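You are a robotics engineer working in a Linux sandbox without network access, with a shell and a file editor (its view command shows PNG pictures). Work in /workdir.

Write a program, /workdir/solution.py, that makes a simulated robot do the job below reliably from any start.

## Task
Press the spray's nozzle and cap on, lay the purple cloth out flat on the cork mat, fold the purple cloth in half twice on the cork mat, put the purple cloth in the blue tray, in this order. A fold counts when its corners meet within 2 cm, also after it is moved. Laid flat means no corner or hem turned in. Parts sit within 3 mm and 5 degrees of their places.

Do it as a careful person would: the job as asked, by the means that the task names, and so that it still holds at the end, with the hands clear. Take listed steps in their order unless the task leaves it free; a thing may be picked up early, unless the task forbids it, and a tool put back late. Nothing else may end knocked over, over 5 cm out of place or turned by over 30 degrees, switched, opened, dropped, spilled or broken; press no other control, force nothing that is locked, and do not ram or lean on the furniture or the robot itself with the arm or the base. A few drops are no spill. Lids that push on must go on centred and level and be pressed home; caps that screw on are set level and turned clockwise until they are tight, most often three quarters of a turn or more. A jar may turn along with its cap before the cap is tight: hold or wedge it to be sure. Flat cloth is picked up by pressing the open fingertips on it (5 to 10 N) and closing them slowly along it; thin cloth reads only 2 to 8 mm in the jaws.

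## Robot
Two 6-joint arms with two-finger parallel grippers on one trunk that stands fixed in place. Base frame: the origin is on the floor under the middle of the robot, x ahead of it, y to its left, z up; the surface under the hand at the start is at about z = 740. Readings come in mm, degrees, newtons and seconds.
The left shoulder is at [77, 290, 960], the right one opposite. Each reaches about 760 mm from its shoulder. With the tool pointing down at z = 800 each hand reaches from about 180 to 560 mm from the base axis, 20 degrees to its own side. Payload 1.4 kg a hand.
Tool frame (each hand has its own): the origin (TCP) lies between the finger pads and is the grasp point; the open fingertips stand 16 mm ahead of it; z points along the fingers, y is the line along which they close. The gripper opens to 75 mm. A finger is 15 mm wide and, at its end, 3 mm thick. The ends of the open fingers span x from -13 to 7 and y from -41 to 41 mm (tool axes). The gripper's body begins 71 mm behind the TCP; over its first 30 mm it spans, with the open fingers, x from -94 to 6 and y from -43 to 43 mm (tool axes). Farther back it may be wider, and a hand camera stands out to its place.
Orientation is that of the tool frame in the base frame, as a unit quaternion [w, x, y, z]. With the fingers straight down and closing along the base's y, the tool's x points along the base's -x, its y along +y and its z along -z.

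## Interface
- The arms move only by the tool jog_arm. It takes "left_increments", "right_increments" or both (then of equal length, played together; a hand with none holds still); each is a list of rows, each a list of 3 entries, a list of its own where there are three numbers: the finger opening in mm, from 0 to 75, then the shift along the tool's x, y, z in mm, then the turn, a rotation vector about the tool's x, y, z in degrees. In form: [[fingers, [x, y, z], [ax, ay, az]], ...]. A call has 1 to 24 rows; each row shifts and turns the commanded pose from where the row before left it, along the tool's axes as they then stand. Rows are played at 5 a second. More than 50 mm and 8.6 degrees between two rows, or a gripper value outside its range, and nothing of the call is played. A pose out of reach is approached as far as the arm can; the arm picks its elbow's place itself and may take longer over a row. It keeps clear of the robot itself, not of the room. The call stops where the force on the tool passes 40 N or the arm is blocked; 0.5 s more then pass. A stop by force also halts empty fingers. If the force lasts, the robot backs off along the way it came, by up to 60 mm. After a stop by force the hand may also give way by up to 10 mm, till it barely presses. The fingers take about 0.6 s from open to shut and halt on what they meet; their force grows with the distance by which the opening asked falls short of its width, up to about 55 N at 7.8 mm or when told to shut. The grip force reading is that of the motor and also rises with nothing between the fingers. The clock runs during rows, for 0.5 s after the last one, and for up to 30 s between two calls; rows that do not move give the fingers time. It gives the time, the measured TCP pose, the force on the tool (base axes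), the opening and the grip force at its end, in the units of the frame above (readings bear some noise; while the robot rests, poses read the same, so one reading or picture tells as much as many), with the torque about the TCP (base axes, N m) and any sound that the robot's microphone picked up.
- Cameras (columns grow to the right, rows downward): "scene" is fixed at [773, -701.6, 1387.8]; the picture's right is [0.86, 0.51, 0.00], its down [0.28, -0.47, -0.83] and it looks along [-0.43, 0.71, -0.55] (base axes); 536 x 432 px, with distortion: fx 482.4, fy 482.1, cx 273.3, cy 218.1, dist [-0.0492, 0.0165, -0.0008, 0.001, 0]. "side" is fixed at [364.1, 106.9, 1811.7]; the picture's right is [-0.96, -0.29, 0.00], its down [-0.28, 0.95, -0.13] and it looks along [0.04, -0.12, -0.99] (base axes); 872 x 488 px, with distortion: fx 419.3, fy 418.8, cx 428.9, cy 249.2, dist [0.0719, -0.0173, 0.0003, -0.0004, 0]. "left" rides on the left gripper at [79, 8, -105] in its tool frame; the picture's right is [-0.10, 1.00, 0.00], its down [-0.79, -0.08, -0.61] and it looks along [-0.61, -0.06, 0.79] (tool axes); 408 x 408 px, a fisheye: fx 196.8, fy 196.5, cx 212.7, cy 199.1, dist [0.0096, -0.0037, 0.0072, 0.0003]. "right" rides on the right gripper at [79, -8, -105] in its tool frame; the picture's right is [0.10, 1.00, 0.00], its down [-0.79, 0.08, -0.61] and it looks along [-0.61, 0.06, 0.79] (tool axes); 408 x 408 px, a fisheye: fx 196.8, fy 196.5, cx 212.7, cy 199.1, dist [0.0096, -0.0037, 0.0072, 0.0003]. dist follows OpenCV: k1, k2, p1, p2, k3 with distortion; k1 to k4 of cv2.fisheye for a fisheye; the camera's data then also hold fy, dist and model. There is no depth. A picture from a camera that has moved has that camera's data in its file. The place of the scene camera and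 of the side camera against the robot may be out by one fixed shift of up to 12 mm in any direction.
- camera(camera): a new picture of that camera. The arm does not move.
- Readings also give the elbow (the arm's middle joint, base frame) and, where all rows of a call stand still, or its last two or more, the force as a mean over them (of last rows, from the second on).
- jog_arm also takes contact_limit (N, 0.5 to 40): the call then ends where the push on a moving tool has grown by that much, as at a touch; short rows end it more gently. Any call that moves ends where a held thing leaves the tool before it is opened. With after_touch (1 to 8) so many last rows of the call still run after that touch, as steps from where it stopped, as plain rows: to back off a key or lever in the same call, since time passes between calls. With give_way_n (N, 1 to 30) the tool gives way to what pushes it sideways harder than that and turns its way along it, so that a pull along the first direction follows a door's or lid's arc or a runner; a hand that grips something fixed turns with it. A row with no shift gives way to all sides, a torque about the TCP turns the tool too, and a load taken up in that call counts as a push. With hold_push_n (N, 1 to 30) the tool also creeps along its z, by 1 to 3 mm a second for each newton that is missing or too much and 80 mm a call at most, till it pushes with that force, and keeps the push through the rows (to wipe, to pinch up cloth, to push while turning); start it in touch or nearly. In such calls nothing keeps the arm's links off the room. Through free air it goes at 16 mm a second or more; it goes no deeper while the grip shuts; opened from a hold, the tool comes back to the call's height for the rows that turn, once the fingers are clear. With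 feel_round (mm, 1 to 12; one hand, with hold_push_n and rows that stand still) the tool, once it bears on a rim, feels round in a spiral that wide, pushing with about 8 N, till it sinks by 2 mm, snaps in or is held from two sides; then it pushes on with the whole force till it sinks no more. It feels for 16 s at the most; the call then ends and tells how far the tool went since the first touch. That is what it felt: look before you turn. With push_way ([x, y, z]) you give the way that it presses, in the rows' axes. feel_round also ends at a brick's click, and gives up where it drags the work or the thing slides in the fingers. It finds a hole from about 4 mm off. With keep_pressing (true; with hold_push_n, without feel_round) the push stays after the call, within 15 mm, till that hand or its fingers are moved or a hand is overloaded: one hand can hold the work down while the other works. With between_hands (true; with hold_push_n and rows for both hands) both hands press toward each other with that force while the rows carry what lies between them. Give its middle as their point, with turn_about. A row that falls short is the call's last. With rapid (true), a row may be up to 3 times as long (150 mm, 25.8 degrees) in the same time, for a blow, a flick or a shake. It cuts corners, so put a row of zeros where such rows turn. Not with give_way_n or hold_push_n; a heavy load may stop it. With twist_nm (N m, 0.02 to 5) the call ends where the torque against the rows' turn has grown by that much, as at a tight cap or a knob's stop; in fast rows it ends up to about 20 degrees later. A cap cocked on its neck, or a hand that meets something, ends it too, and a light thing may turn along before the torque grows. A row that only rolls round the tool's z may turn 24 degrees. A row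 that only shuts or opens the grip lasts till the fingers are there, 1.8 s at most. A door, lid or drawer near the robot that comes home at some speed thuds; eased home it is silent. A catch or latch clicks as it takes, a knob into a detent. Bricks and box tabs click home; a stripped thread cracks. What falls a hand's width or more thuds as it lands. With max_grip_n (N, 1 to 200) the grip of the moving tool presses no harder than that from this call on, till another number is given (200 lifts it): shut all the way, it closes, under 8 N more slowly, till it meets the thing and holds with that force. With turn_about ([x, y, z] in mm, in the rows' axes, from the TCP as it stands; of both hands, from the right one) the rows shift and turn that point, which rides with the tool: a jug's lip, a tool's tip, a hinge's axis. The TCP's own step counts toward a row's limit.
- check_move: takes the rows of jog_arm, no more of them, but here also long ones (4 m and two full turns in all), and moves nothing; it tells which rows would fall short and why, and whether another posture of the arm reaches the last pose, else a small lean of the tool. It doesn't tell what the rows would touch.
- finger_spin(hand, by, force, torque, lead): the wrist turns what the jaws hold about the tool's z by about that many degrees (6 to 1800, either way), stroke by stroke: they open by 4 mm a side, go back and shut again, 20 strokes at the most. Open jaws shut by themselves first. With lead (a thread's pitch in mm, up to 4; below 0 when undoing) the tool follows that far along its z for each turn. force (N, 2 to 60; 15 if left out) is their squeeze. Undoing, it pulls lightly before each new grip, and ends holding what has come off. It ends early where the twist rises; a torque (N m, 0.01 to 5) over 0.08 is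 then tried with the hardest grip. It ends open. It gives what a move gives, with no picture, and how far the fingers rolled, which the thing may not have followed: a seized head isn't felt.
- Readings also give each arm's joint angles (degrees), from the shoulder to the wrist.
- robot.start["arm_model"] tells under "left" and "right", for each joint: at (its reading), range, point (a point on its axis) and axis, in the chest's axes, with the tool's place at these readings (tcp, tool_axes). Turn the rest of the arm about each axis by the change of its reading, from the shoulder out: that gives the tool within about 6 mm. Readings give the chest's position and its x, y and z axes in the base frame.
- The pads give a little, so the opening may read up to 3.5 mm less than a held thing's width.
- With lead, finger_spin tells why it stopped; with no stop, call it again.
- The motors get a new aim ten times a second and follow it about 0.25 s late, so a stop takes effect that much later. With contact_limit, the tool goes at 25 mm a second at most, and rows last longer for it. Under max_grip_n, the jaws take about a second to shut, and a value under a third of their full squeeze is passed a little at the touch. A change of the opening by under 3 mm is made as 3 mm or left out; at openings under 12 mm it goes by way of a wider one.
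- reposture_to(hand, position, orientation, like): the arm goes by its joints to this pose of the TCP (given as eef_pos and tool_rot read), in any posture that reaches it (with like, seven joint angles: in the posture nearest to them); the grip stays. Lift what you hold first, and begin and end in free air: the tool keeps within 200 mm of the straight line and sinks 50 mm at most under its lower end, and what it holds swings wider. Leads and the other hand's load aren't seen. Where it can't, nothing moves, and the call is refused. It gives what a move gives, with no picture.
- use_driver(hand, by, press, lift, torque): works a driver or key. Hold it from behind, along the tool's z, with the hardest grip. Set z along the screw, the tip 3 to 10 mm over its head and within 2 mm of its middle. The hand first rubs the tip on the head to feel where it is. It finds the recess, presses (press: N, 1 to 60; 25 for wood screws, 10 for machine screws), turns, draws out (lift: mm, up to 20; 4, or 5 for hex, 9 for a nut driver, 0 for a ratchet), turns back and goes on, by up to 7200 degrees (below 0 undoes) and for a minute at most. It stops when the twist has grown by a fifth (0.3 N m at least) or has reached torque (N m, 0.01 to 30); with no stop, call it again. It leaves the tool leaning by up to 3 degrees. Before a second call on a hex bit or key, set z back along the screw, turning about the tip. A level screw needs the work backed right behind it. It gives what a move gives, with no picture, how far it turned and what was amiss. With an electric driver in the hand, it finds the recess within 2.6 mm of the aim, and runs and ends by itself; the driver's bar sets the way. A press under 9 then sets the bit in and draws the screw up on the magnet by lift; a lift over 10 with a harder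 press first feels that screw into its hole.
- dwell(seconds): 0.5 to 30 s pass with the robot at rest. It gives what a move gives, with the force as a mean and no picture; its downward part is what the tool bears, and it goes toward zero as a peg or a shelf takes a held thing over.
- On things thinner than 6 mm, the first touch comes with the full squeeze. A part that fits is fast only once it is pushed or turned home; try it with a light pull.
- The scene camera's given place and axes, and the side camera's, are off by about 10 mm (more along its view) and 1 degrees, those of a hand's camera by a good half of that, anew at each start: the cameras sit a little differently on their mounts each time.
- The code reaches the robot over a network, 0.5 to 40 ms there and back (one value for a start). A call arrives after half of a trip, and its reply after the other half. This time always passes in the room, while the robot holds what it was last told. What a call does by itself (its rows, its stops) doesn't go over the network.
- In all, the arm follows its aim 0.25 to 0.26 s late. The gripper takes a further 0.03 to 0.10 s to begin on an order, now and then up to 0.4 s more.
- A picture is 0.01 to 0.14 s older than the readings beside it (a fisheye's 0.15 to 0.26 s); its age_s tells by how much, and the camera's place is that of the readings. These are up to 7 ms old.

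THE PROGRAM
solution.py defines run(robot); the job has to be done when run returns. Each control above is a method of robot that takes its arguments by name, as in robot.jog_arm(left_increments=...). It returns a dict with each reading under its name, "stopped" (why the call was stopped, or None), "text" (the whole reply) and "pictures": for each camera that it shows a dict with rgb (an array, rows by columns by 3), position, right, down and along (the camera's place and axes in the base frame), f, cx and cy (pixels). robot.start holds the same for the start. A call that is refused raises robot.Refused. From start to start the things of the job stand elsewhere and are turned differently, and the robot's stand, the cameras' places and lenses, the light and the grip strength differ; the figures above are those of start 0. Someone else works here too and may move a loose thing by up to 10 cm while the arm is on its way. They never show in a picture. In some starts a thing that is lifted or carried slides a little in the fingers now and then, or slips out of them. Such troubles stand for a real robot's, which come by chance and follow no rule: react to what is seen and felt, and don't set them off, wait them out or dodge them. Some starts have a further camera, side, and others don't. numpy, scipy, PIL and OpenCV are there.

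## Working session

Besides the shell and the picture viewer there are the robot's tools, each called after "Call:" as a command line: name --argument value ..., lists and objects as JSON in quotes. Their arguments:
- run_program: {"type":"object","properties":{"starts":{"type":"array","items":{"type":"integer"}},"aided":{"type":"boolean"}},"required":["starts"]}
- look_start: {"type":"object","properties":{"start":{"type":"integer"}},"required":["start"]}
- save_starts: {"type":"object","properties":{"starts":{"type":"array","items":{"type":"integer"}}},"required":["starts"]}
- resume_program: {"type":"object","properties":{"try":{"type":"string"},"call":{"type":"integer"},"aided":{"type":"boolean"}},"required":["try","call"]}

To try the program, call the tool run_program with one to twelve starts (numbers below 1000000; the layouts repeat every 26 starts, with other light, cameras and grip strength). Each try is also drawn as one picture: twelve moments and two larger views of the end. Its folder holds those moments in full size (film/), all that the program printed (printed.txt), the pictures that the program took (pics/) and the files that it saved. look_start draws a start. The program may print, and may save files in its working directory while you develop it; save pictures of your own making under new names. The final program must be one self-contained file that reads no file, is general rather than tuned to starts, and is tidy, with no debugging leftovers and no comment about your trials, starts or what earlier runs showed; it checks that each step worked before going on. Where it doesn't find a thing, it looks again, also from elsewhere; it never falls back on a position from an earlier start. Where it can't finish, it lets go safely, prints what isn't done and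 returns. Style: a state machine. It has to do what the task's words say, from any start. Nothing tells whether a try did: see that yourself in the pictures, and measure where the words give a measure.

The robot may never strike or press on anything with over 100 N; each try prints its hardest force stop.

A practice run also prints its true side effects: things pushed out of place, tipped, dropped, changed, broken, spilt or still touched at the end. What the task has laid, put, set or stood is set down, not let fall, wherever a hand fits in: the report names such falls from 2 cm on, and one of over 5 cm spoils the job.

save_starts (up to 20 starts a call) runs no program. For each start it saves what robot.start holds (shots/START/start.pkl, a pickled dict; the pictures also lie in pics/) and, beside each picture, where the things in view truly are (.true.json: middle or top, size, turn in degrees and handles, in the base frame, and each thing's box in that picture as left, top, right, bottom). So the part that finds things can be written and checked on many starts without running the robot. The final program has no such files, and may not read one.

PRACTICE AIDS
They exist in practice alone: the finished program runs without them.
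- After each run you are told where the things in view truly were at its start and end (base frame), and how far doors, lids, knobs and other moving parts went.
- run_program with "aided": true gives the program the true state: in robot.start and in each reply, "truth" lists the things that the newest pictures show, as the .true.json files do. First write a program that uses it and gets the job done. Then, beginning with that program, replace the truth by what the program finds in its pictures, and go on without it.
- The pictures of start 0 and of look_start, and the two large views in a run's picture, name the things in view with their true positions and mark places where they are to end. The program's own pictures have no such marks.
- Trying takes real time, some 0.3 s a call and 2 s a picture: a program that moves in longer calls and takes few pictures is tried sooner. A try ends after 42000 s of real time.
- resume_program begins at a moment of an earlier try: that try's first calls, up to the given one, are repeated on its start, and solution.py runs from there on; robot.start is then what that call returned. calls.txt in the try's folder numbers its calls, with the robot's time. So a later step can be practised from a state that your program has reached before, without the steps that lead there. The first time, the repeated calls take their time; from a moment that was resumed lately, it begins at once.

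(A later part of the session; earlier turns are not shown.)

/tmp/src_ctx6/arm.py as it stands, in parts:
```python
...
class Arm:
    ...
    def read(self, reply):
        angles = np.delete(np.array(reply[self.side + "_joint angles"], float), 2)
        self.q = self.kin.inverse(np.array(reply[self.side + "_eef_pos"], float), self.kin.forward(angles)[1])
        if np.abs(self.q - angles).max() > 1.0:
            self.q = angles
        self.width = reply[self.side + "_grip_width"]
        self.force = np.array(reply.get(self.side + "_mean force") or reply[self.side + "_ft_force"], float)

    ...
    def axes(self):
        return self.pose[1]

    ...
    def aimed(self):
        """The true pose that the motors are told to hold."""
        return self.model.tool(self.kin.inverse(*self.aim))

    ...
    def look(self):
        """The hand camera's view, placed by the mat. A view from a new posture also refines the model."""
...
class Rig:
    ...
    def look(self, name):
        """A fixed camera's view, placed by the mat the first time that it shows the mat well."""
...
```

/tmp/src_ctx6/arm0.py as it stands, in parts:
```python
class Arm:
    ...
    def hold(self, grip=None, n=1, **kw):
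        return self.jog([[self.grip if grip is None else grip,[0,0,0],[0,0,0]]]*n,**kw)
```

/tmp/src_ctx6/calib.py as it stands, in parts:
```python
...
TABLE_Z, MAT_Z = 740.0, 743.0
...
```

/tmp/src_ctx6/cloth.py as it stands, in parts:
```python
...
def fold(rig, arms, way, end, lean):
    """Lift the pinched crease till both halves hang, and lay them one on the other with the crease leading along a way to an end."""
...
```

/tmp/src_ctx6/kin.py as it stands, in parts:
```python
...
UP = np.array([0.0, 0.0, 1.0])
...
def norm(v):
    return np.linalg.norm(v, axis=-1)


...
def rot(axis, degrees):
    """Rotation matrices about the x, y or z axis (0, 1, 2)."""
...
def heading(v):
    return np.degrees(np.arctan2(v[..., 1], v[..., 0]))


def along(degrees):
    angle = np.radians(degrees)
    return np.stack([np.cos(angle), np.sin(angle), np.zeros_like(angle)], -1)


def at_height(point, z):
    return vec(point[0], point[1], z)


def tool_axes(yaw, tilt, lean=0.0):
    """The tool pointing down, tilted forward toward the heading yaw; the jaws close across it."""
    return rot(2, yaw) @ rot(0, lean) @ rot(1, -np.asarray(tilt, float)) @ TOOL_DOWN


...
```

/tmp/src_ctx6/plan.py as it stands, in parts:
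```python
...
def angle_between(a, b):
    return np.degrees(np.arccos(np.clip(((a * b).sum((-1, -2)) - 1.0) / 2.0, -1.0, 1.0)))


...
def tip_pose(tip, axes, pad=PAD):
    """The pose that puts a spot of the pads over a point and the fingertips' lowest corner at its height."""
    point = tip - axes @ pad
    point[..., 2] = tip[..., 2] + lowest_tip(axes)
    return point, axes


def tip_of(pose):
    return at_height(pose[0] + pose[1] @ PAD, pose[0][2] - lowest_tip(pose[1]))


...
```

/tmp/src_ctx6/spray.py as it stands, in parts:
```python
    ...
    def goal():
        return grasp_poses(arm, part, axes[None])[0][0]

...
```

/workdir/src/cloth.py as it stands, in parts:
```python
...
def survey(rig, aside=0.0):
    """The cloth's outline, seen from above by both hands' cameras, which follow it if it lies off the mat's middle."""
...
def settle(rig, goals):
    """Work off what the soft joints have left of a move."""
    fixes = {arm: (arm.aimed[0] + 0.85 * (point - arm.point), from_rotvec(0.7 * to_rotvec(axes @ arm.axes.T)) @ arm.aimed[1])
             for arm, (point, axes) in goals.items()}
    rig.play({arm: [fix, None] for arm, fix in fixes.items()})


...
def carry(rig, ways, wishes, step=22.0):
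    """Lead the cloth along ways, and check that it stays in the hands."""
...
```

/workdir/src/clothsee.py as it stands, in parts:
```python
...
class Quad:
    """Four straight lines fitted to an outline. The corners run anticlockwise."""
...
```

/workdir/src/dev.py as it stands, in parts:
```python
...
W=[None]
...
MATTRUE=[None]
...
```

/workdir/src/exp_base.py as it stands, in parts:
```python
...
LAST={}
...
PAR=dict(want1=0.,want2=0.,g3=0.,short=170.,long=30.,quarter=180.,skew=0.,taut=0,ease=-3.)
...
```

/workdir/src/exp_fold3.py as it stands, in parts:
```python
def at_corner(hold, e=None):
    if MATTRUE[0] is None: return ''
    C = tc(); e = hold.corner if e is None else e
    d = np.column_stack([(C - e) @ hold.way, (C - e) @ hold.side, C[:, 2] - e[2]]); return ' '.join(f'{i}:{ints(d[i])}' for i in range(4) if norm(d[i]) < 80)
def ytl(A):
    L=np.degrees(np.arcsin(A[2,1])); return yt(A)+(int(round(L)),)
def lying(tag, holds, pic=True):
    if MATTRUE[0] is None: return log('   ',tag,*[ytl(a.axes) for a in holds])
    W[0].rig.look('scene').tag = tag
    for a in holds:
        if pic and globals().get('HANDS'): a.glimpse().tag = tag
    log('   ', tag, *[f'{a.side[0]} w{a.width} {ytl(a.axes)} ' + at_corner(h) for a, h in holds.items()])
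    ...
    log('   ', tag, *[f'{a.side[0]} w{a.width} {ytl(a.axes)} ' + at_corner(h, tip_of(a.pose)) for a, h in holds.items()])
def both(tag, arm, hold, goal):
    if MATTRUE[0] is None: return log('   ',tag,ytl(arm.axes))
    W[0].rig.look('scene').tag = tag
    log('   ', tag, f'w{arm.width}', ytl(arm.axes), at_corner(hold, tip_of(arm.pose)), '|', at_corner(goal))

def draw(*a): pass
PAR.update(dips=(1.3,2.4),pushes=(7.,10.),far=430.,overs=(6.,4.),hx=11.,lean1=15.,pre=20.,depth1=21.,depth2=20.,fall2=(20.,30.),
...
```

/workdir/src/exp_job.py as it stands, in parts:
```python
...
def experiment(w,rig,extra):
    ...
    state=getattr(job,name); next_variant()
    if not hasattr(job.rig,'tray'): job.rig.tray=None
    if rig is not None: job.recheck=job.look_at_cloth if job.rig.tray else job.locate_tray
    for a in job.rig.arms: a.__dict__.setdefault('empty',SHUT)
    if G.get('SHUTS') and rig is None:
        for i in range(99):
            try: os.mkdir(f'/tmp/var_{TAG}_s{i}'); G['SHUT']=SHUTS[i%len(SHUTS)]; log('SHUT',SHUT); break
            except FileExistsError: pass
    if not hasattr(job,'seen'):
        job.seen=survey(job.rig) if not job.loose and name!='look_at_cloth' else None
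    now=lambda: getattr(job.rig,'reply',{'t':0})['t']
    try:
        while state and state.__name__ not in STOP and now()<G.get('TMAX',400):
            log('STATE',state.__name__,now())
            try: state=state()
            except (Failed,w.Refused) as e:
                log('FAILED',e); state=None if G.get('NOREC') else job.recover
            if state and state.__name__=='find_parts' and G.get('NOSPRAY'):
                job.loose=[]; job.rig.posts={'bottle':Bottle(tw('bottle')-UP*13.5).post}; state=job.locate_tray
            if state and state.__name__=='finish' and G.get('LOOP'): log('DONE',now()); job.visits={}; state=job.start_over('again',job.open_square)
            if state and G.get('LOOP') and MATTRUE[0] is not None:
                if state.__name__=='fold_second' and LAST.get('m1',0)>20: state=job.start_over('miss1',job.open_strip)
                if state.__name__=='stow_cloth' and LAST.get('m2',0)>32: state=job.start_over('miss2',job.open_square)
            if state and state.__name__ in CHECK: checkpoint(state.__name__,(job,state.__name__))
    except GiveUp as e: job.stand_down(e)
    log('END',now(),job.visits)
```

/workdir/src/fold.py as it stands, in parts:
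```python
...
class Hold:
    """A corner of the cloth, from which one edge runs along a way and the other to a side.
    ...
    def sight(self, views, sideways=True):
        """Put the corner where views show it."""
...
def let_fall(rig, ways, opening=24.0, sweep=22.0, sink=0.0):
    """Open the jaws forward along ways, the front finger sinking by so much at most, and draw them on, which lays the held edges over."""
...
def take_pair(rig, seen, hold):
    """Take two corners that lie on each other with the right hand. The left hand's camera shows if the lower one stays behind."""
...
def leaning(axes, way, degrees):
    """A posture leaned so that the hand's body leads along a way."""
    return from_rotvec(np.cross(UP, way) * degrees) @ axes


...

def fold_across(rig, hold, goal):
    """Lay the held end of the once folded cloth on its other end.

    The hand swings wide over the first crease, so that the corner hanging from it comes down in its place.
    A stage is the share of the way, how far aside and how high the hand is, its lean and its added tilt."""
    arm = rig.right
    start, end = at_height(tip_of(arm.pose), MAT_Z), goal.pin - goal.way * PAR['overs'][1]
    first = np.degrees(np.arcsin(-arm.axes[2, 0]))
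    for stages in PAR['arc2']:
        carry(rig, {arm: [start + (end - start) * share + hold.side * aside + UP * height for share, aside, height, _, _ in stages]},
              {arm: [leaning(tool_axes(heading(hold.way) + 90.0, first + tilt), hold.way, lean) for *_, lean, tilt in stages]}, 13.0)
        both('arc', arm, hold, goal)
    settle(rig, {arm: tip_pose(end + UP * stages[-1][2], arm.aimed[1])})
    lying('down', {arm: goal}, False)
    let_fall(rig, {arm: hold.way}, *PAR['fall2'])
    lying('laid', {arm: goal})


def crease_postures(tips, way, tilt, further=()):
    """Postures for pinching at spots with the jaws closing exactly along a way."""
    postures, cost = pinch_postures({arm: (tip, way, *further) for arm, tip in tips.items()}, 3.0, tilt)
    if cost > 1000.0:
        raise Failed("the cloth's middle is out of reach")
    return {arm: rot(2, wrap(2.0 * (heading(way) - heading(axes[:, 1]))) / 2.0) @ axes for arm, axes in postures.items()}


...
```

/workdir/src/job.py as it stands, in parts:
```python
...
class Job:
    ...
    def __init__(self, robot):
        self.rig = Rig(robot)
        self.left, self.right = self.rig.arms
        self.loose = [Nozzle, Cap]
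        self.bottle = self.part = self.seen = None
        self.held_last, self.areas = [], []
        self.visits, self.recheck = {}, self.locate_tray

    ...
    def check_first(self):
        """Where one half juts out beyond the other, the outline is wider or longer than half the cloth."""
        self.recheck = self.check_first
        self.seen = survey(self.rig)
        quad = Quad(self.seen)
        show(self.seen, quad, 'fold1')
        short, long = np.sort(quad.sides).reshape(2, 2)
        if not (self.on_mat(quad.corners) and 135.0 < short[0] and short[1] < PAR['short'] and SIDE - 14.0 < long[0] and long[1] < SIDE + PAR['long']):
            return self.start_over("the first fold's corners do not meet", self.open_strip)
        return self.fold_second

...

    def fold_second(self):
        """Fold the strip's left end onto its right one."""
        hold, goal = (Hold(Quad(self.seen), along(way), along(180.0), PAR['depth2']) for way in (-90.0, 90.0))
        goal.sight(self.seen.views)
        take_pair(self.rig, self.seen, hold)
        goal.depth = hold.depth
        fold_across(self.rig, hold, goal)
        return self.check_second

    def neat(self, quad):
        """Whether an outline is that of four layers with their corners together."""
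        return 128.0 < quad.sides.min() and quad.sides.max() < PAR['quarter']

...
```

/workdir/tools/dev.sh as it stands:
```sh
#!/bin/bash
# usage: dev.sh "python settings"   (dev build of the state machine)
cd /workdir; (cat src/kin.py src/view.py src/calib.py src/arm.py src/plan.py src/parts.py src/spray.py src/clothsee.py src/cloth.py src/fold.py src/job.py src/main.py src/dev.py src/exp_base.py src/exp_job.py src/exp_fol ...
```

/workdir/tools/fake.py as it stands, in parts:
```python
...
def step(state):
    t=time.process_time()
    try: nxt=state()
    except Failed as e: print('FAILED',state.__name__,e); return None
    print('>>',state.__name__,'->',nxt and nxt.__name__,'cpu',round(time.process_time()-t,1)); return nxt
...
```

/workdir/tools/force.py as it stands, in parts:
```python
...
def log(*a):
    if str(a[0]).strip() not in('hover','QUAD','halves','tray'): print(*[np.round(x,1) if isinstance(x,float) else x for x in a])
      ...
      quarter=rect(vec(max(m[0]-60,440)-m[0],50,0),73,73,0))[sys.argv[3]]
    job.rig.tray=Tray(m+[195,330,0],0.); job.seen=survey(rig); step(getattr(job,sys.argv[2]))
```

View /workdir/view/a.png

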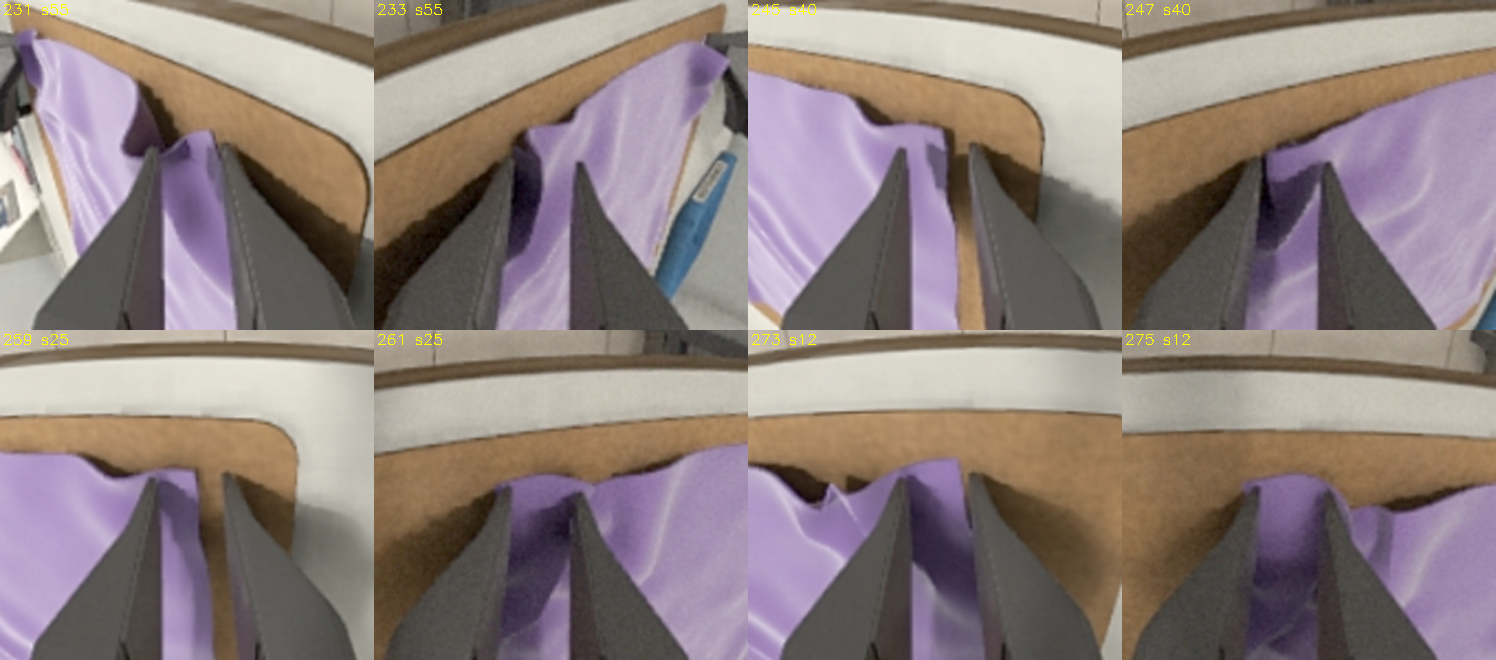

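```bash
cd /workdir; cat tools/seq.py; tools/py tools/seq.py 089_start3 5 300 'taken|put|under|lifted|arc|down|laid|survey_fold2' >/dev/null
```

```text
# usage: seq.py RUN cols width [tags regex] : tagged scene pictures (cropped about the cloth) and top views, in call order
exec(open('/workdir/tools/ck.py').read())
import re
S,mat=shots(sys.argv[1]); out=[]
for v in S:
    if v.tag and re.search(sys.argv[4] if len(sys.argv)>4 else '.',v.tag):
        if v.fisheye: out.append((v.n,cv2.resize(v.bgr[70:330,80:340],None,fx=2,fy=2,interpolation=cv2.INTER_CUBIC),v.tag)); continue
        m=purple(v.image)>.5; b=blobs(m,100)
        if not b: continue
        ys,xs=np.nonzero(b[0]); u,w=int(xs.mean()),int(ys.mean()); h=85
        im=cv2.copyMakeBorder(v.bgr,h,h,h,h,0)[w:w+2*h,u:u+2*h]; out.append((v.n,cv2.resize(im,None,fx=3,fy=3,interpolation=cv2.INTER_CUBIC),v.tag))
for f in glob.glob(glob.glob('runs/'+sys.argv[1])[0]+'/top_*.png'): out.append((int(f[-8:-4]),cv2.imread(f)[:,20:460],''))
out.sort(key=lambda o:o[0]); out=eval('out'+os.environ.get('SEL',''))
mont([o[1] for o in out],'view/a.png',int(sys.argv[2]),int(sys.argv[3]),[f'{o[0]} {o[2]}' for o in out])
```

View /workdir/view/a.png

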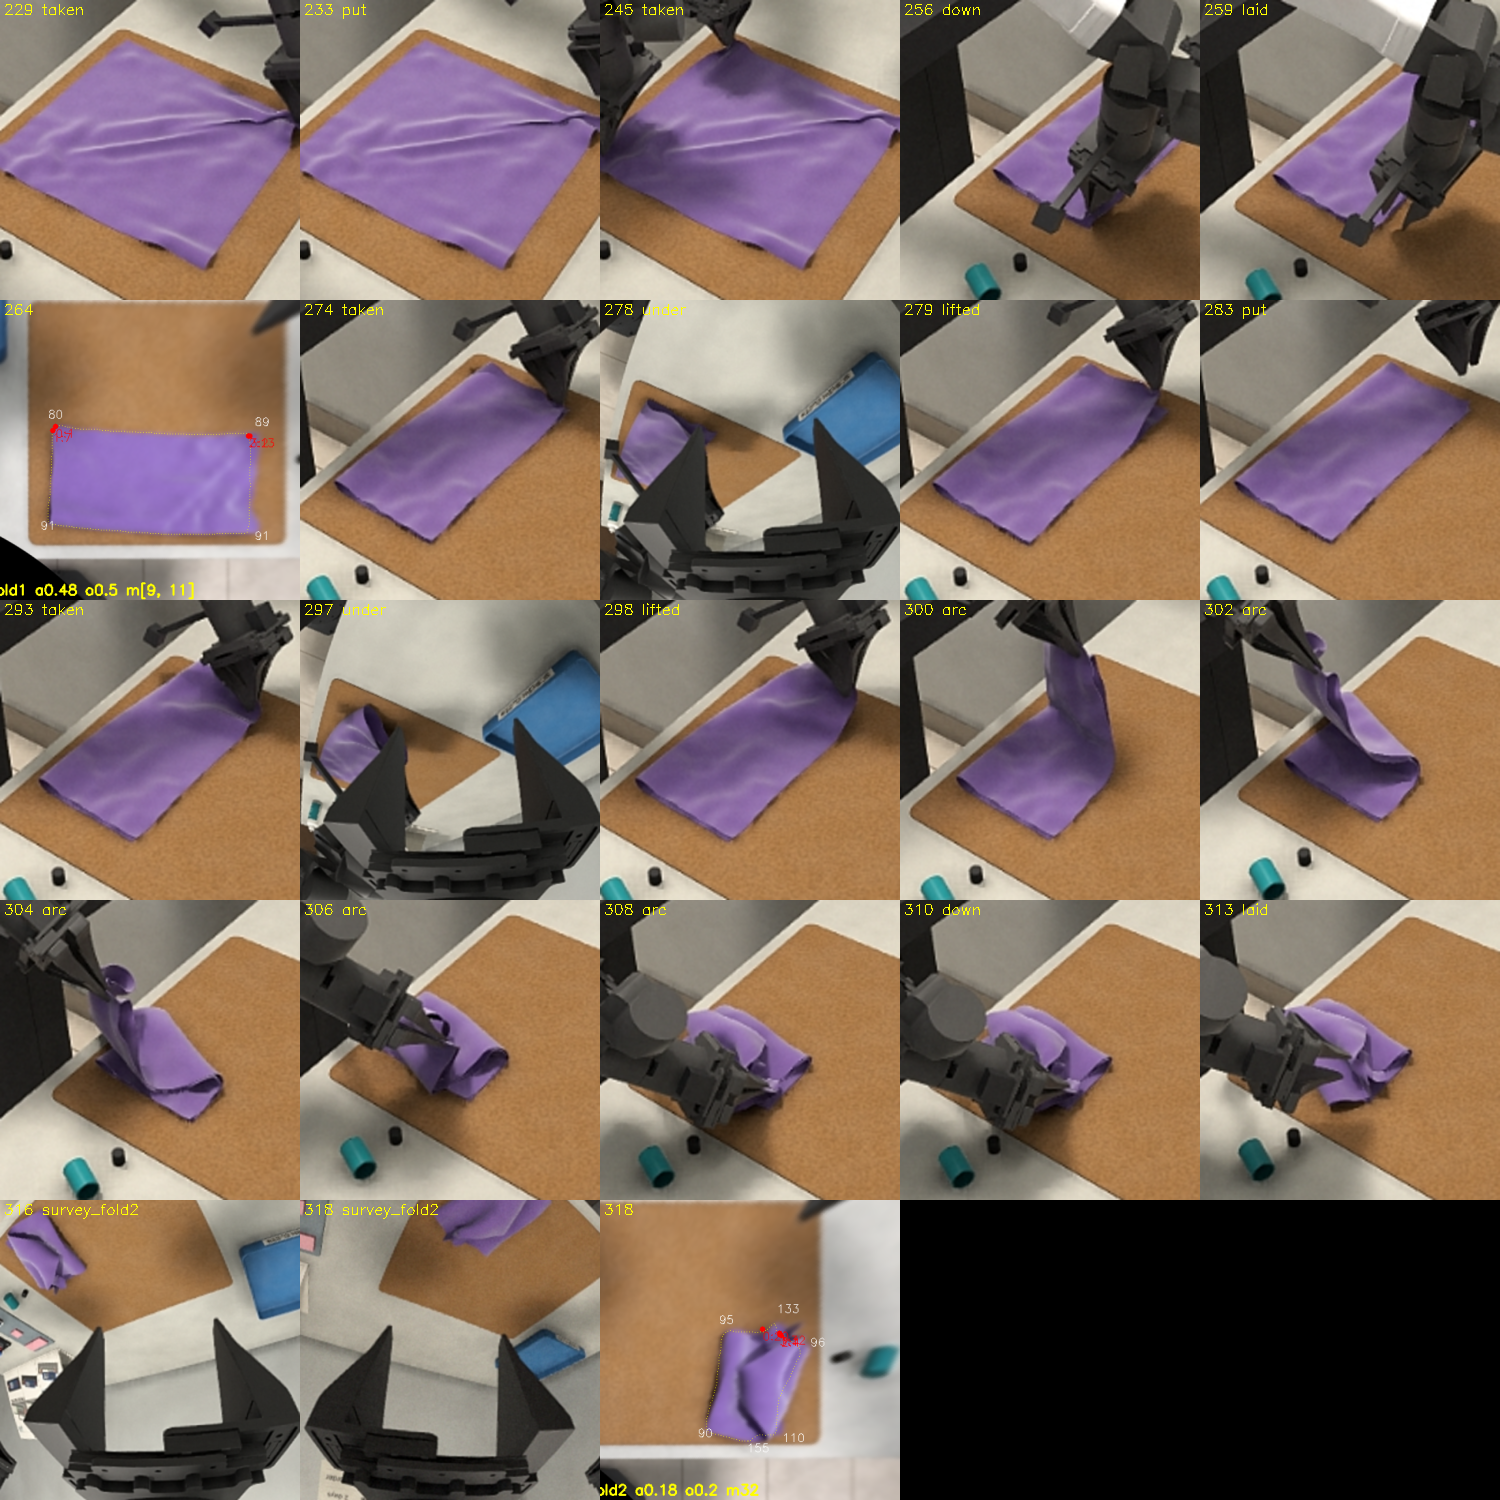

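```bash
cd /workdir; cut -c1-220 runs/080_start3/dev.txt | sed -n '/fold_second/,$p' | head -40; sed -n 1,104p src/exp_fold2.py | cut -c1-220; tools/py tools/seq.py 080_start3 6 250 'taken|put|under|lifted|arc|down|laid' >/dev/null
```

```text
[269] CHECKPOINT fold_second t 395.1 call 269
[269] STATE fold_second 395.1
[269]    postures [(0, 40)] 25
[273]    hover right (0, 40) 0.0
[273]    corner [-1,-9] gap 0 0:[3,14,1] 1:[1,17,18]
[277]    rake [('r', '[0,0,0]', 3.4, 6)]
[278]     taken r w3.4 (1, 41, -2) 0:[-3,-11,12] 1:[-3,-1,30]
[280]     arc w3.1 (-24, 51, 18) 0:[0,-8,11] 1:[5,5,25] | 2:[12,0,10] 3:[1,9,1]
[282]     arc w3.1 (-37, 49, 25) 0:[2,-7,11] 1:[7,7,23] | 2:[12,0,10] 3:[1,9,1]
[284]     arc w3.1 (-35, 48, 24) 0:[2,-8,10] 1:[7,6,24] | 2:[12,0,10] 3:[1,9,1]
[286]     arc w3.1 (-34, 35, 39) 0:[4,-9,10] 1:[14,2,21] 2:[1,-50,-50] 3:[13,-40,-59] | 2:[13,-1,10] 3:[1,9,1]
[288]    corner [-44,-70] gap 3 
[291]     down r w3.1 (-31, 27, 45) 0:[16,19,22] 1:[4,29,33]
[296]     laid r w22.1 (-32, 28, 45) 0:[14,2,3] 1:[-7,0,1]
[296] STATE check_second 427.0
[301]    QUAD fold2 area 0.32 sides [131.7 181.1 176.8 200.8] gaps [ 0.9  8.9 10.  22.1] wob 15.8
[301]    TRUE fold2 0.34 top 773.0 sides [21. 90. 18. 82.] z [3. 1. 1. 1.]
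[301]    MISS2 fold2 max 93 first ['[-1,21,2]', '[-14,-11,0]'] second ['[-76,32,-2]', '[-63,64,0]']
[302] CHECKPOINT stow_cloth t 432.7 call 302
[302] END 432.7 {'finding the mat': 1, 'finding the tray': 1, 'laying the cloth flat': 6, 'folding the cloth': 1}
def snap(arm,tag):
    v=arm.glimpse(); v.tag=tag; return v
def _named(f,name):
    def g(self): return f(self)
    g.__name__=name; return g
def cs(tag,origin=None):
    v=W[0].rig.look('scene'); v.tag=tag; C=tc(); o=vec(0,0,743) if origin is None else at_height(origin,743)
    log('   ',tag,str((C-o).round().astype(int).tolist()).replace(' ','')); return C
def halves(view,point,way,aside,z=2.):
    point=at_height(point,MAT_Z+z)
    return np.array([reach_of(view,point,s*way,aside,(60.,200.)) for s in (1.,-1.)])
def truehalves(arm,way,n):
    C=tc(); d=(C-tip_of(arm.pose)); near=np.argsort(np.abs(np.cross(d,way)[:,2]))[:n]
    return sorted((d[near]@way).round().astype(int).tolist())
def regrip(rig,arm,way,excess,push):
    more=np.clip(excess/PAR['eta'],-30,30); opening=14.+abs(more)
    start=arm.aimed; arm.play([(start[0]+way*more/4+UP*2,start[1]),(start[0]+way*more/2+UP*6,start[1]),None],[opening/2,opening])
    stroke(rig,{arm:-way*more/2},(opening,SHUT),push)
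def rel(tag,arm,way):
    v=W[0].rig.look('scene'); v.tag=tag; d=tc()-at_height(tip_of(arm.pose),743); out=np.cross(way,UP)
    log('   ',tag,'along',(d@way).round().astype(int),'out',(d@out).round().astype(int),'z',d[:,2].round().astype(int),'r',norm(d[:,:2]).round().astype(int))
def drag(rig,arms,way,end,lean,run,L=125.,floor=0.,profile=None,roll=0.):
    tips={a:tip_of(a.aimed) for a in arms}; middle=np.mean(list(tips.values()),axis=0)
    across=unit(arms[0].axes[:,1]*[1,1,0]) if len(arms)==1 else np.cross(UP,unit(tips[arms[0]]-tips[arms[1]]))
    turn=wrap(2*(heading(way)-heading(across)))/2
    axes={a:a.aimed[1] for a in arms}
    if len(arms)==1 and profile: turn=wrap(heading(way)-heading(LAST['way']))
    stages=[(at_height(middle,MAT_Z+70),0.,0.),(at_height(middle,MAT_Z+L+25+floor),0.,0.)]
    stages+=[(p,turn*k/3,lean*k/3) for k in (1,2,3) for p in [stages[1][0]+(end-way*run+UP*(L+20+floor)-stages[1][0])*k/3]]
    lay=[(end-way*back+UP*h,turn,lean*s) for back,h,s in profile or PAR['prof']]
    for part,tag in ((stages,'hang'),(lay[:2],'brush'),(lay[2:],'laid')):
        ways={a:[p+rot(2,t)@at_height(tips[a]-middle,0) for p,t,_ in part] for a in arms}
        wishes={a:[from_rotvec(np.cross(UP,way)*m)@rot(2,t)@axes[a]@rot(1,-roll*np.clip((p[2]-MAT_Z-20)/70,0,1)*np.sign((axes[a]@rot(1,-5))[2,2]-axes[a][2,2])) for p,t,m in part] for a in arms}
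        carry(rig,ways,wishes,14.); rig.play({arms[0]:[None]*2})
        rel(tag+str(int(angle_between(arms[0].axes,wishes[arms[0]][-1]))),arms[0],way)
    rig.play(dict.fromkeys(arms,[None]*3),dict.fromkeys(arms,[8.,16.,24.]))
    rise(rig,arms,UP*50+way*35); snap(arms[0],'free')
def square(postures,way): return {a:rot(2,wrap(2*(heading(way)-heading(A[:,1])))/2)@A for a,A in postures.items()}
def x_fold1(job):
    rig,seen=job.rig,job.seen; quad=Quad(seen); before()
    middles=quad.corners+quad.ways/2; ends=middles[[middles[:,1].argmax(),middles[:,1].argmin()]]; line=unit(ends[0]-ends[1]); way=np.cross(line,UP)
    tips={a:e-a.kin.sign*line*PAR['side'] for a,e in zip(rig.arms,ends)}
    P,cost=pinch_postures({a:(t,way) for a,t in tips.items()},3.,[vec(-120,0,0),vec(170,0,140)]); P=square(P,way)
    hover(rig,seen,tips,P)
    goals={a:tip_pose(tips[a]-7*at_height(P[a][:,2],0)+UP*12,P[a]) for a in tips}
    rig.play({a:path(a.aimed,goals[a],15.)+[None] for a in tips},dict.fromkeys(tips,[PAR['o1']])); settle(rig,goals); settle(rig,goals)
    aside={a:-a.kin.sign*line*20 for a in tips}; bias={}
    for a in tips:
        h=halves(snap(a,''),tips[a],way,aside[a]); bias[a]=h[0]-h[1]; log('   pre',a.side,yt(P[a]),h,truehalves(a,way,2),'roll',round(np.degrees(a.axes[2,1]),2))
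    stroke(rig,dict.fromkeys(tips,np.zeros(3)),(PAR['o1'],SHUT),PAR['p1'])
    for a in tips:
        for go in range(PAR['goes']+1):
            h=halves(snap(a,'pinched'),tip_of(a.pose),way,aside[a]); e=h[0]-h[1]-bias[a]-PAR['want']
            log('   post',a.side,h,round(e,1),truehalves(a,way,2),'w',a.width,'roll',round(np.degrees(a.axes[2,1]),2))
            if abs(e)<4 or go==PAR['goes']: break
            regrip(rig,a,way,e,PAR['p1'])
    drag(rig,rig.arms,along(180.),work_place(rig)-vec(125,0,0),PAR['lean'],300.)
    job.seen=survey(rig); show(job.seen,Quad(job.seen),'fold1')
    return job.fold_second
def down(arm,tip,A,opening,h=14.):
    goal={arm:tip_pose(tip-7*at_height(A[:,2],0)+UP*h,A)}
    arm.play(path(arm.aimed,goal[arm],15.)+[None],[opening]); settle(arm.rig,goal); settle(arm.rig,goal)
def x_fold2(job):
    rig,seen=job.rig,job.seen; quad=Quad(seen); arm=rig.left
    k=quad.sides.argmax()%2; way=unit(quad.ways[k]-quad.ways[k+2]); way*=np.sign(way[1]); out=np.cross(way,UP)
    tip=quad.centre+out*PAR['x2']; P,cost=pinch_postures({arm:(tip,way)},3.); P=square(P,way)
    hover(rig,seen,{arm:tip},P); down(arm,tip,P[arm],PAR['o2']); rel('pre',arm,way)
    line=quad.centre+out*15
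    h=halves(snap(arm,''),line,way,out*40,4.); bias=h[0]-h[1]; log('   pre',yt(P[arm]),h)
    for n,(x,o,push) in enumerate(PAR['walk']):
        if n: arm.fingers(o,2); rise(rig,[arm],UP*12)
        down(arm,quad.centre+out*x,P[arm],o,16.)
        if push>0: stroke(rig,{arm:np.zeros(3)},(o,SHUT),push)
        else:
            g={arm:tip_pose(quad.centre+out*x-UP*push,P[arm])}; arm.play([g[arm],None]); settle(rig,g); arm.fingers(SHUT,7); arm.play([None]*2)
        if n<len(PAR['walk'])-1: snap(arm,'pinched'); log('   w',arm.width); rel('walk',arm,way)
    for go in range(PAR['goes']+1):
        h=halves(snap(arm,'pinched'),line+way*((tip_of(arm.pose)-tip)@way),way,out*40,4.); e=h[0]-h[1]-bias
        log('   post',h,round(e,1),'w',arm.width); rel('post',arm,way)
        if abs(e)<4 or go==PAR['goes']: break
        regrip(rig,arm,way,e,PAR['p2'])
    lane=along(PAR['lane']); end=at_height([min(rig.mat.centre[0],470.)-20,rig.mat.centre[1]+150],MAT_Z)
    drag(rig,[arm],lane,end,PAR['l2'],280.,L=PAR['L2'],roll=PAR['roll']); job.crease=end
    job.seen=survey(rig); show(job.seen,Quad(job.seen),'fold2')
    return job.stow_cloth if job.seen.area<.29 else None
def x_stow(job):
    rig,seen=job.rig,job.seen; quad=Quad(seen); arm=rig.left; rig.tray=tray=find_tray(rig)
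    middles=quad.corners+quad.ways/2; k=norm(middles-job.crease).argmin(); way=unit(np.cross(quad.ways[k],UP))
    edge=seen.points[np.argmin(norm(seen.points-middles[k]))]; d,m=PAR['d3'],PAR['m3']
    tip=edge-way*(d-m)/2; A=tool_axes(heading(way)-90,25.); P={arm:A}
    hover(rig,seen,{arm:tip},P); snap(arm,'hover'); down(arm,tip,A,d+m,22.); rel('pre',arm,way)
    stroke(rig,{arm:-way*(d+m)/2*PAR['pin']},(d+m,SHUT),PAR['p3']); snap(arm,'pinched'); log('   w',arm.width,yt(A)); rel('post',arm,way)
    lane=tray.axes[:,1]; mid=tray.centre-tray.axes[:,0]*15; a=tip_of(arm.aimed); e=mid-lane*90; t=np.linspace(0,1,9)[1:,None]
    b,c=a+way*15,e-lane*70
    pts=[at_height(p,MAT_Z+PAR['h3']) for p in (1-t)**3*a+3*t*(1-t)**2*b+3*t*t*(1-t)*c+t**3*e]+[mid+lane*y+UP*z for y,z in ((-40,PAR['h3']),(10,50),(45,30),(66,14))]
    yaws=[heading(way)-90]+[heading(q-p)-90 for p,q in zip([a]+pts,pts)]; yaws=ndimage.gaussian_filter1d(np.array(yaws),1.5,mode='nearest')[1:]*PAR['follow']
    wishes=[tool_axes(y,np.clip((norm((p-arm.kin.base)[:2])-470)/4.2,25,52)) for p,y in zip(pts,yaws)]
    for i,j in ((0,4),(4,8),(8,10),(10,12)):
        carry(rig,{arm:pts[i:j]},{arm:wishes[i:j]},14.); rel('tow'+str(int(angle_between(arm.axes,wishes[j-1]))),arm,lane)
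    arm.play([None]*3,[8.,16.,24.]); rise(rig,[arm],UP*60); snap(arm,'free'); rel('end',arm,lane)
    C=tc(); log('   FINAL',norm(C[:,None]-C).max().round(),T('cloth')['lies_open'])
PAR.update(prof=((255,120,1.),(110,92,1.),(35,28,1.),(0,10,1.)),L2=160.,roll=0.,side=15.,o1=42.,p1=9.,goes=2,want=0.,eta=.8,x2=0.,o2=56.,p2=9.,pre=0,lane=105.,h3=58.,follow=.7,le=1.,l2=40.,l3=45.,d3=24.,m3=12.,pin=1.,p3=
Job.fold_first=_named(x_fold1,'fold_first'); Job.fold_second=_named(x_fold2,'fold_second')
Job.stow_cloth=_named(x_stow,'stow_cloth')
```

View /workdir/view/a.png

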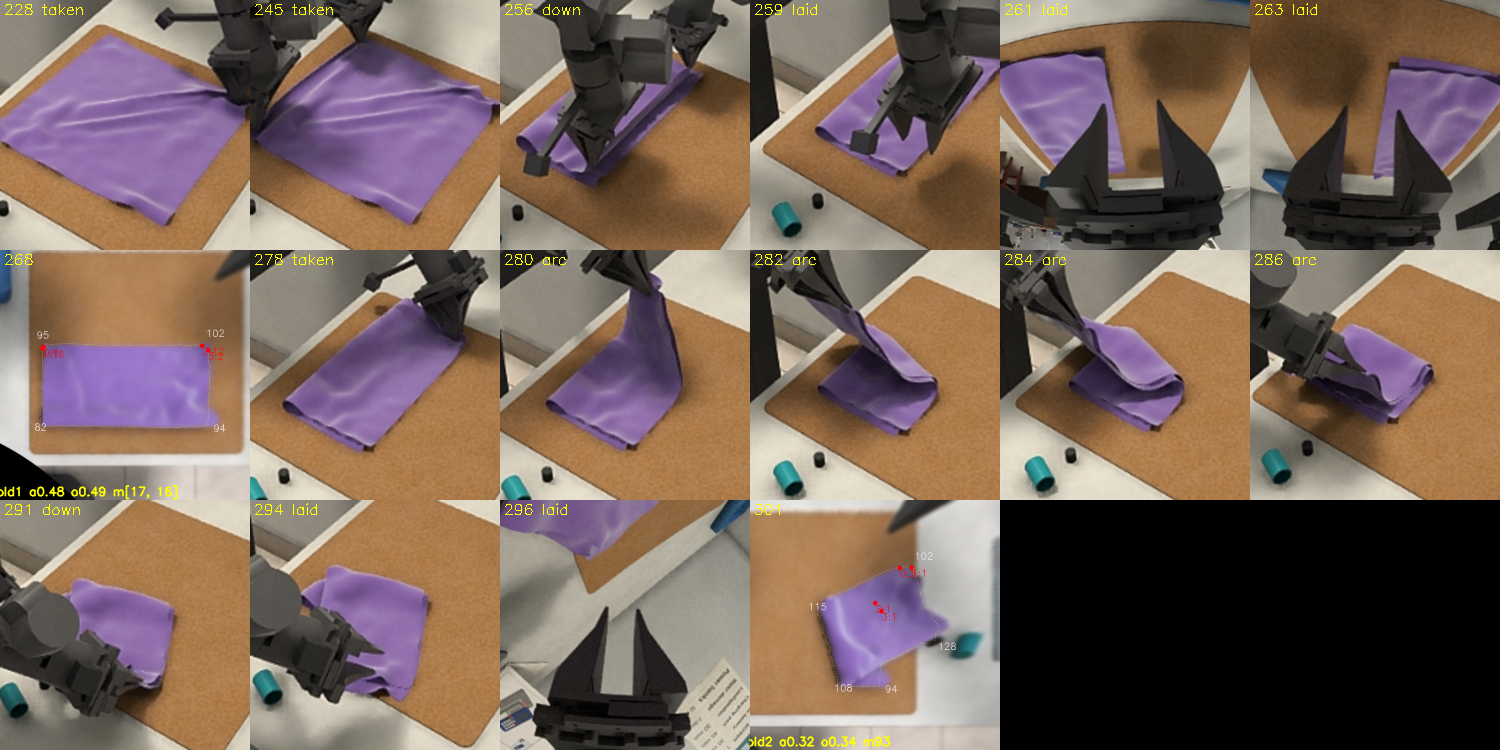

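```bash
cd /workdir; python3 - <<'E'
p='src/job.py'; s=open(p).read()
a=s.index("    def fold_second(self):"); b=s.index("    def neat(self")
s=s[:a]+'''    def take_end(self):
        """Take the strip's left end by its loose corners."""
        self.hold, self.goal = (Hold(Quad(self.seen), along(way), along(180.0), PAR['depth2']) for way in (-90.0, 90.0))
        self.goal.sight(self.seen.views)
        take_pair(self.rig, self.seen, self.hold)
        self.goal.depth = self.hold.depth
        return self.fold_second

    def fold_second(self):
        """Fold the strip's left end onto its right one."""
        fold_across(self.rig, self.hold, self.goal)
        return self.check_second

'''+s[b:]
s=s.replace("""self.open_strip)
        return self.fold_second""","""self.open_strip)
        return self.take_end""")
s=s.replace("self.bottle = self.part = self.seen = None","self.bottle = self.part = self.seen = self.hold = self.goal = None")
open(p,'w').write(s)
p='src/exp_job.py'; s=open(p).read()
s=s.replace("state.__name__=='fold_second' and LAST","state.__name__=='take_end' and LAST")
s=s.replace("""    if not hasattr(job,'seen'):
        job.seen=survey(job.rig) if not job.loose and name!='look_at_cloth' else None""","""    if not hasattr(job,'seen'):
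        job.seen=survey(job.rig) if not job.loose and name not in('look_at_cloth','fold_second') else None""")
open(p,'w').write(s)
p='src/fold.py'; s=open(p).read()
a=s.index("def fold_across("); b=s.index("def crease_postures")
s=s[:a]+'''def fold_across(rig, hold, goal):
    """Lay the held end of the once folded cloth on its other end.

    The hand swings low and wide about the loose end of the new crease, so that the rest of the flap rolls over after it.
    A stage is the hand's bearing from there, its height, its distance against that at the start, and its turn, lean and added tilt."""
    arm = rig.right
    start, end = at_height(tip_of(arm.pose), MAT_Z), goal.pin - goal.way * PAR['overs'][1]
    first, middle = np.degrees(np.arcsin(-arm.axes[2, 0])), (start + end) / 2.0
    for stages in PAR['arc2']:
        points, postures = [], []
        for bearing, height, share, turn, lean, tilt in stages:
            level = np.sqrt(share ** 2 - (max(height - 14.0, 0.0) / norm(start - middle)) ** 2)
            points.append(middle + rot(2, bearing) @ (start - middle) * level + UP * height)
            postures.append(rot(2, turn) @ leaning(tool_axes(heading(hold.way) + 90.0, first + tilt), hold.way, lean))
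        carry(rig, {arm: points}, {arm: postures}, 13.0)
        both('arc', arm, hold, goal, postures[-1])
    settle(rig, {arm: tip_pose(points[-1], arm.aimed[1])})
    lying('down', {arm: goal}, False)
    let_fall(rig, {arm: hold.way}, *PAR['fall2'])
    lying('laid', {arm: goal})


'''+s[b:]
open(p,'w').write(s)
p='src/exp_fold3.py'; s=open(p).read()
a=s.index("def both("); b=s.index("def draw(")
s=s[:a]+'''def both(tag, arm, hold, goal, wish):
    miss=int(angle_between(arm.axes,wish))
    if MATTRUE[0] is None: return log('   ',tag,ytl(arm.axes),miss)
    W[0].rig.look('scene').tag = tag
    log('   ', tag, f'w{arm.width}', miss, at_corner(hold, tip_of(arm.pose)), '|', at_corner(goal))

'''+s[b:]
a=s.index("  arc2=")
s=s[:a]+'''  arc2=[[(20,65,.98,-5,5,-5),(45,90,.98,-20,10,-10)],[(70,75,.98,-35,15,-15),(90,58,.98,-45,20,-15)],[(110,50,.98,-45,25,-15)],[(130,46,.98,-35,30,-15)],[(150,42,.98,-22,35,-15)],[(168,32,.99,-8,40,-15),(180,14,1.,0,40,-15)]])
'''
open(p,'w').write(s)
E
sed -i "s/'fold_second'/'take_end'/" /dev/null
echo "NOSPRAY=1;NOREC=1;TMAX=620;STOP=('open_strip','open_square','stow_cloth');CHECK=('take_end','fold_second');PAR.update(short=190,quarter=220);Job.on_mat=lambda s,p:True" > /tmp/fl
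python3 - <<'E'
p='/workdir/tools/force.py'; s=open(p).read()
s=s.replace("step(getattr(job,sys.argv[2]))","[step(getattr(job,n)) for n in sys.argv[2].split(',')]")
open(p,'w').write(s)
E
tools/dev.sh "$(cat /tmp/fl)"; tools/py tools/force.py 3,18,10,2 take_end,fold_second stripy 2>&1 | cut -c1-200 | grep -vE "corner|rake|under|taken"
```

```text
===== 3 [488. -20. 743.]
   FAKE out of reach right [447.3  97.2 875.4] -2.5
    lifted (2, 24, -2) 79
>> take_end -> fold_second cpu 0.5
    arc (-21, 14, 10) 0
    arc (-47, 9, 20) 0
    arc (-48, 9, 25) 0
    arc (-38, 8, 30) 0
    arc (-26, 8, 35) 0
    arc (-5, 7, 40) 0
    down (-5, 7, 40)
    laid (-5, 7, 40)
>> fold_second -> check_second cpu 0.1
===== 18 [438.  30. 743.]
    lifted (2, 32, -2) 84
>> take_end -> fold_second cpu 0.5
    arc (-23, 21, 10) 0
    arc (-49, 16, 20) 0
    arc (-51, 15, 25) 0
    arc (-42, 15, 30) 0
    arc (-30, 14, 35) 0
    arc (-10, 13, 40) 0
    down (-10, 13, 40)
    laid (-10, 13, 40)
>> fold_second -> check_second cpu 0.1
===== 10 [538. -20. 743.]
    lifted (2, 34, -2) 87
>> take_end -> fold_second cpu 0.4
    arc (-23, 24, 10) 0
    arc (-50, 18, 20) 0
    arc (-52, 17, 25) 0
    arc (-43, 17, 30) 0
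    arc (-32, 16, 35) 0
    arc (-11, 15, 40) 0
    down (-11, 15, 40)
    laid (-11, 15, 40)
>> fold_second -> check_second cpu 0.1
===== 2 [388. -20. 743.]
    lifted (1, 17, -2) 80
>> take_end -> fold_second cpu 0.5
    arc (-20, 7, 10) 0
    arc (-44, 2, 20) 0
    arc (-44, 2, 25) 0
    arc (-35, 2, 30) 0
    arc (-22, 2, 35) 0
    arc (0, 2, 40) 0
    down (0, 2, 40)
    laid (0, 2, 40)
>> fold_second -> check_second cpu 0.1sed: couldn't edit /dev/null: not a regular file
```

Call:
resume_program --try "048_start3" --call 214 --aided true

```text
start 3: the program ran to its end; ended at 431 s after 89 calls; force stops 0; side effects: none; picture: runs/090_start3/film.png
truly, at the start (base frame, mm): screen spray bottle middle [352.0, -407.0, 797.0], turned -98.0 degrees; black spray nozzle middle [435.0, -234.0, 748.0], turned -66.0 degrees; teal spray cap middle [425.0, -281.0, 753.0], turned -25.0 degrees; purple cloth middle [435.0, 336.0, 760.0], its own corners [[512.0, 374.0, 743.0], [502.0, 288.0, 742.0], [373.0, 289.0, 741.0], [401.0, 379.0, 793.0]], 24% lying open; cork mat top [488.0, -20.0, 743.0], turned -90.0 degrees; blue tray top [683.0, 310.0, 744.0], turned -90.0 degrees; new display middle [441.0, -406.0, 755.0], turned -90.0 degrees; cracked display middle [508.0, -557.0, 775.0], turned -90.0 degrees; blue keypad cover middle [508.0, -583.0, 777.0], turned -90.0 degrees; small parts board middle [513.0, -406.0, 746.0], turned -90.0 degrees
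truly, at the end (base frame, mm): screen spray bottle middle [352.0, -407.0, 797.0], turned -98.0 degrees; black spray nozzle middle [435.0, -234.0, 748.0], turned -66.0 degrees; teal spray cap middle [425.0, -281.0, 753.0], turned -25.0 degrees; purple cloth middle [396.0, -92.0, 749.0], its own corners [[460.0, -163.0, 752.0], [459.0, -167.0, 753.0], [469.0, -148.0, 748.0], [462.0, -155.0, 744.0]], 26% lying open; cork mat top [488.0, -20.0, 743.0], turned -90.0 degrees; blue tray top [683.0, 310.0, 744.0], turned -90.0 degrees; new display middle [441.0, -406.0, 755.0], turned -90.0 degrees; small parts board middle [513.0, -406.0, 746.0], turned -90.0 degrees; blue tray middle [683.0, 310.0, 755.0], turned -90.0 degrees
```

```bash
cd /workdir; cut -c1-200 runs/090_start3/dev.txt | sed -n '/MISS1/,$p' | head -50; tools/py tools/seq.py 090_start3 5 300 'lifted|arc|down|laid' >/dev/null
```

```text
[264]    MISS1 [[0,1],[3,2]] ['[-2,-3,-12]', '[-1,-3,-9]']
[265] CHECKPOINT take_end t 393.7 call 265
[265] STATE take_end 393.7
[265]    corner [0,-4] 2:[3,2,10] 3:[0,2,1]
[269]    hover right (-3, 38) 0.0
[269]    corner [0,-2] 0:[3,7,1] 1:[0,5,13]
[273]    rake [('r', 20.0, (-3, 38), '[1,-1,1]', 2.5, 4)]
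[275]     taken r w2.5 (-2, 38, -2) 0:[-1,-3,-2] 1:[-2,-4,-2]
[279]    under 0.0 0.3
[280]     lifted r w2.5 (-2, 38, -2) 0:[-2,-3,-2] 1:[-2,-4,-2]
[281] CHECKPOINT fold_second t 411.6 call 281
[281] STATE fold_second 411.6
[283]     arc w2.5 1 0:[-3,-2,-3] 1:[-3,-3,-4] | 2:[9,-4,6] 3:[0,2,1]
[285]     arc w2.5 1 0:[-2,-2,-4] 1:[-2,-4,-5] | 2:[10,-4,7] 3:[1,2,1]
[287]     arc w2.5 1 0:[-3,-1,-5] 1:[-4,-3,-6] | 2:[10,-4,7] 3:[1,2,1]
[289]     arc w2.5 2 0:[-4,-2,-4] 1:[-4,-3,-5] | 2:[10,-4,7] 3:[1,2,1]
[291]     arc w2.5 2 0:[-4,-2,-3] 1:[-4,-3,-4] | 2:[10,-4,6] 3:[1,2,1]
[293]     arc w2.5 1 0:[-5,-1,-2] 1:[-6,-2,-2] 2:[8,-15,-14] 3:[16,-8,-18] | 0:[23,9,17] 1:[24,8,17] 2:[10,-5,5] 3:[1,2,1]
[295]     down r w2.5 (-18, 18, 40) 0:[23,14,12] 1:[24,13,12] 2:[10,-6,3] 3:[1,2,1]
[298]     laid r w19.6 (-18, 18, 40) 0:[-7,3,9] 1:[-11,4,10] 2:[9,-5,5] 3:[1,2,1]
[298] STATE check_second 427.1
[303]    QUAD fold2 area 0.25 sides [143.3 148.2 152.7 157.5] gaps [ 6.5 10.2  7.7  6. ] wob 7.1
[303]    TRUE fold2 0.26 top 769.0 sides [ 4. 22. 11. 11.] z [ 9. 10.  5.  1.]
[303]    MISS2 fold2 max 22 first ['[1,4,-1]', '[-7,-7,-4]'] second ['[2,8,-8]', '[10,19,-5]']
[303] END 431.1 {'finding the mat': 1, 'finding the tray': 1, 'laying the cloth flat': 6, 'folding the cloth': 1}
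```

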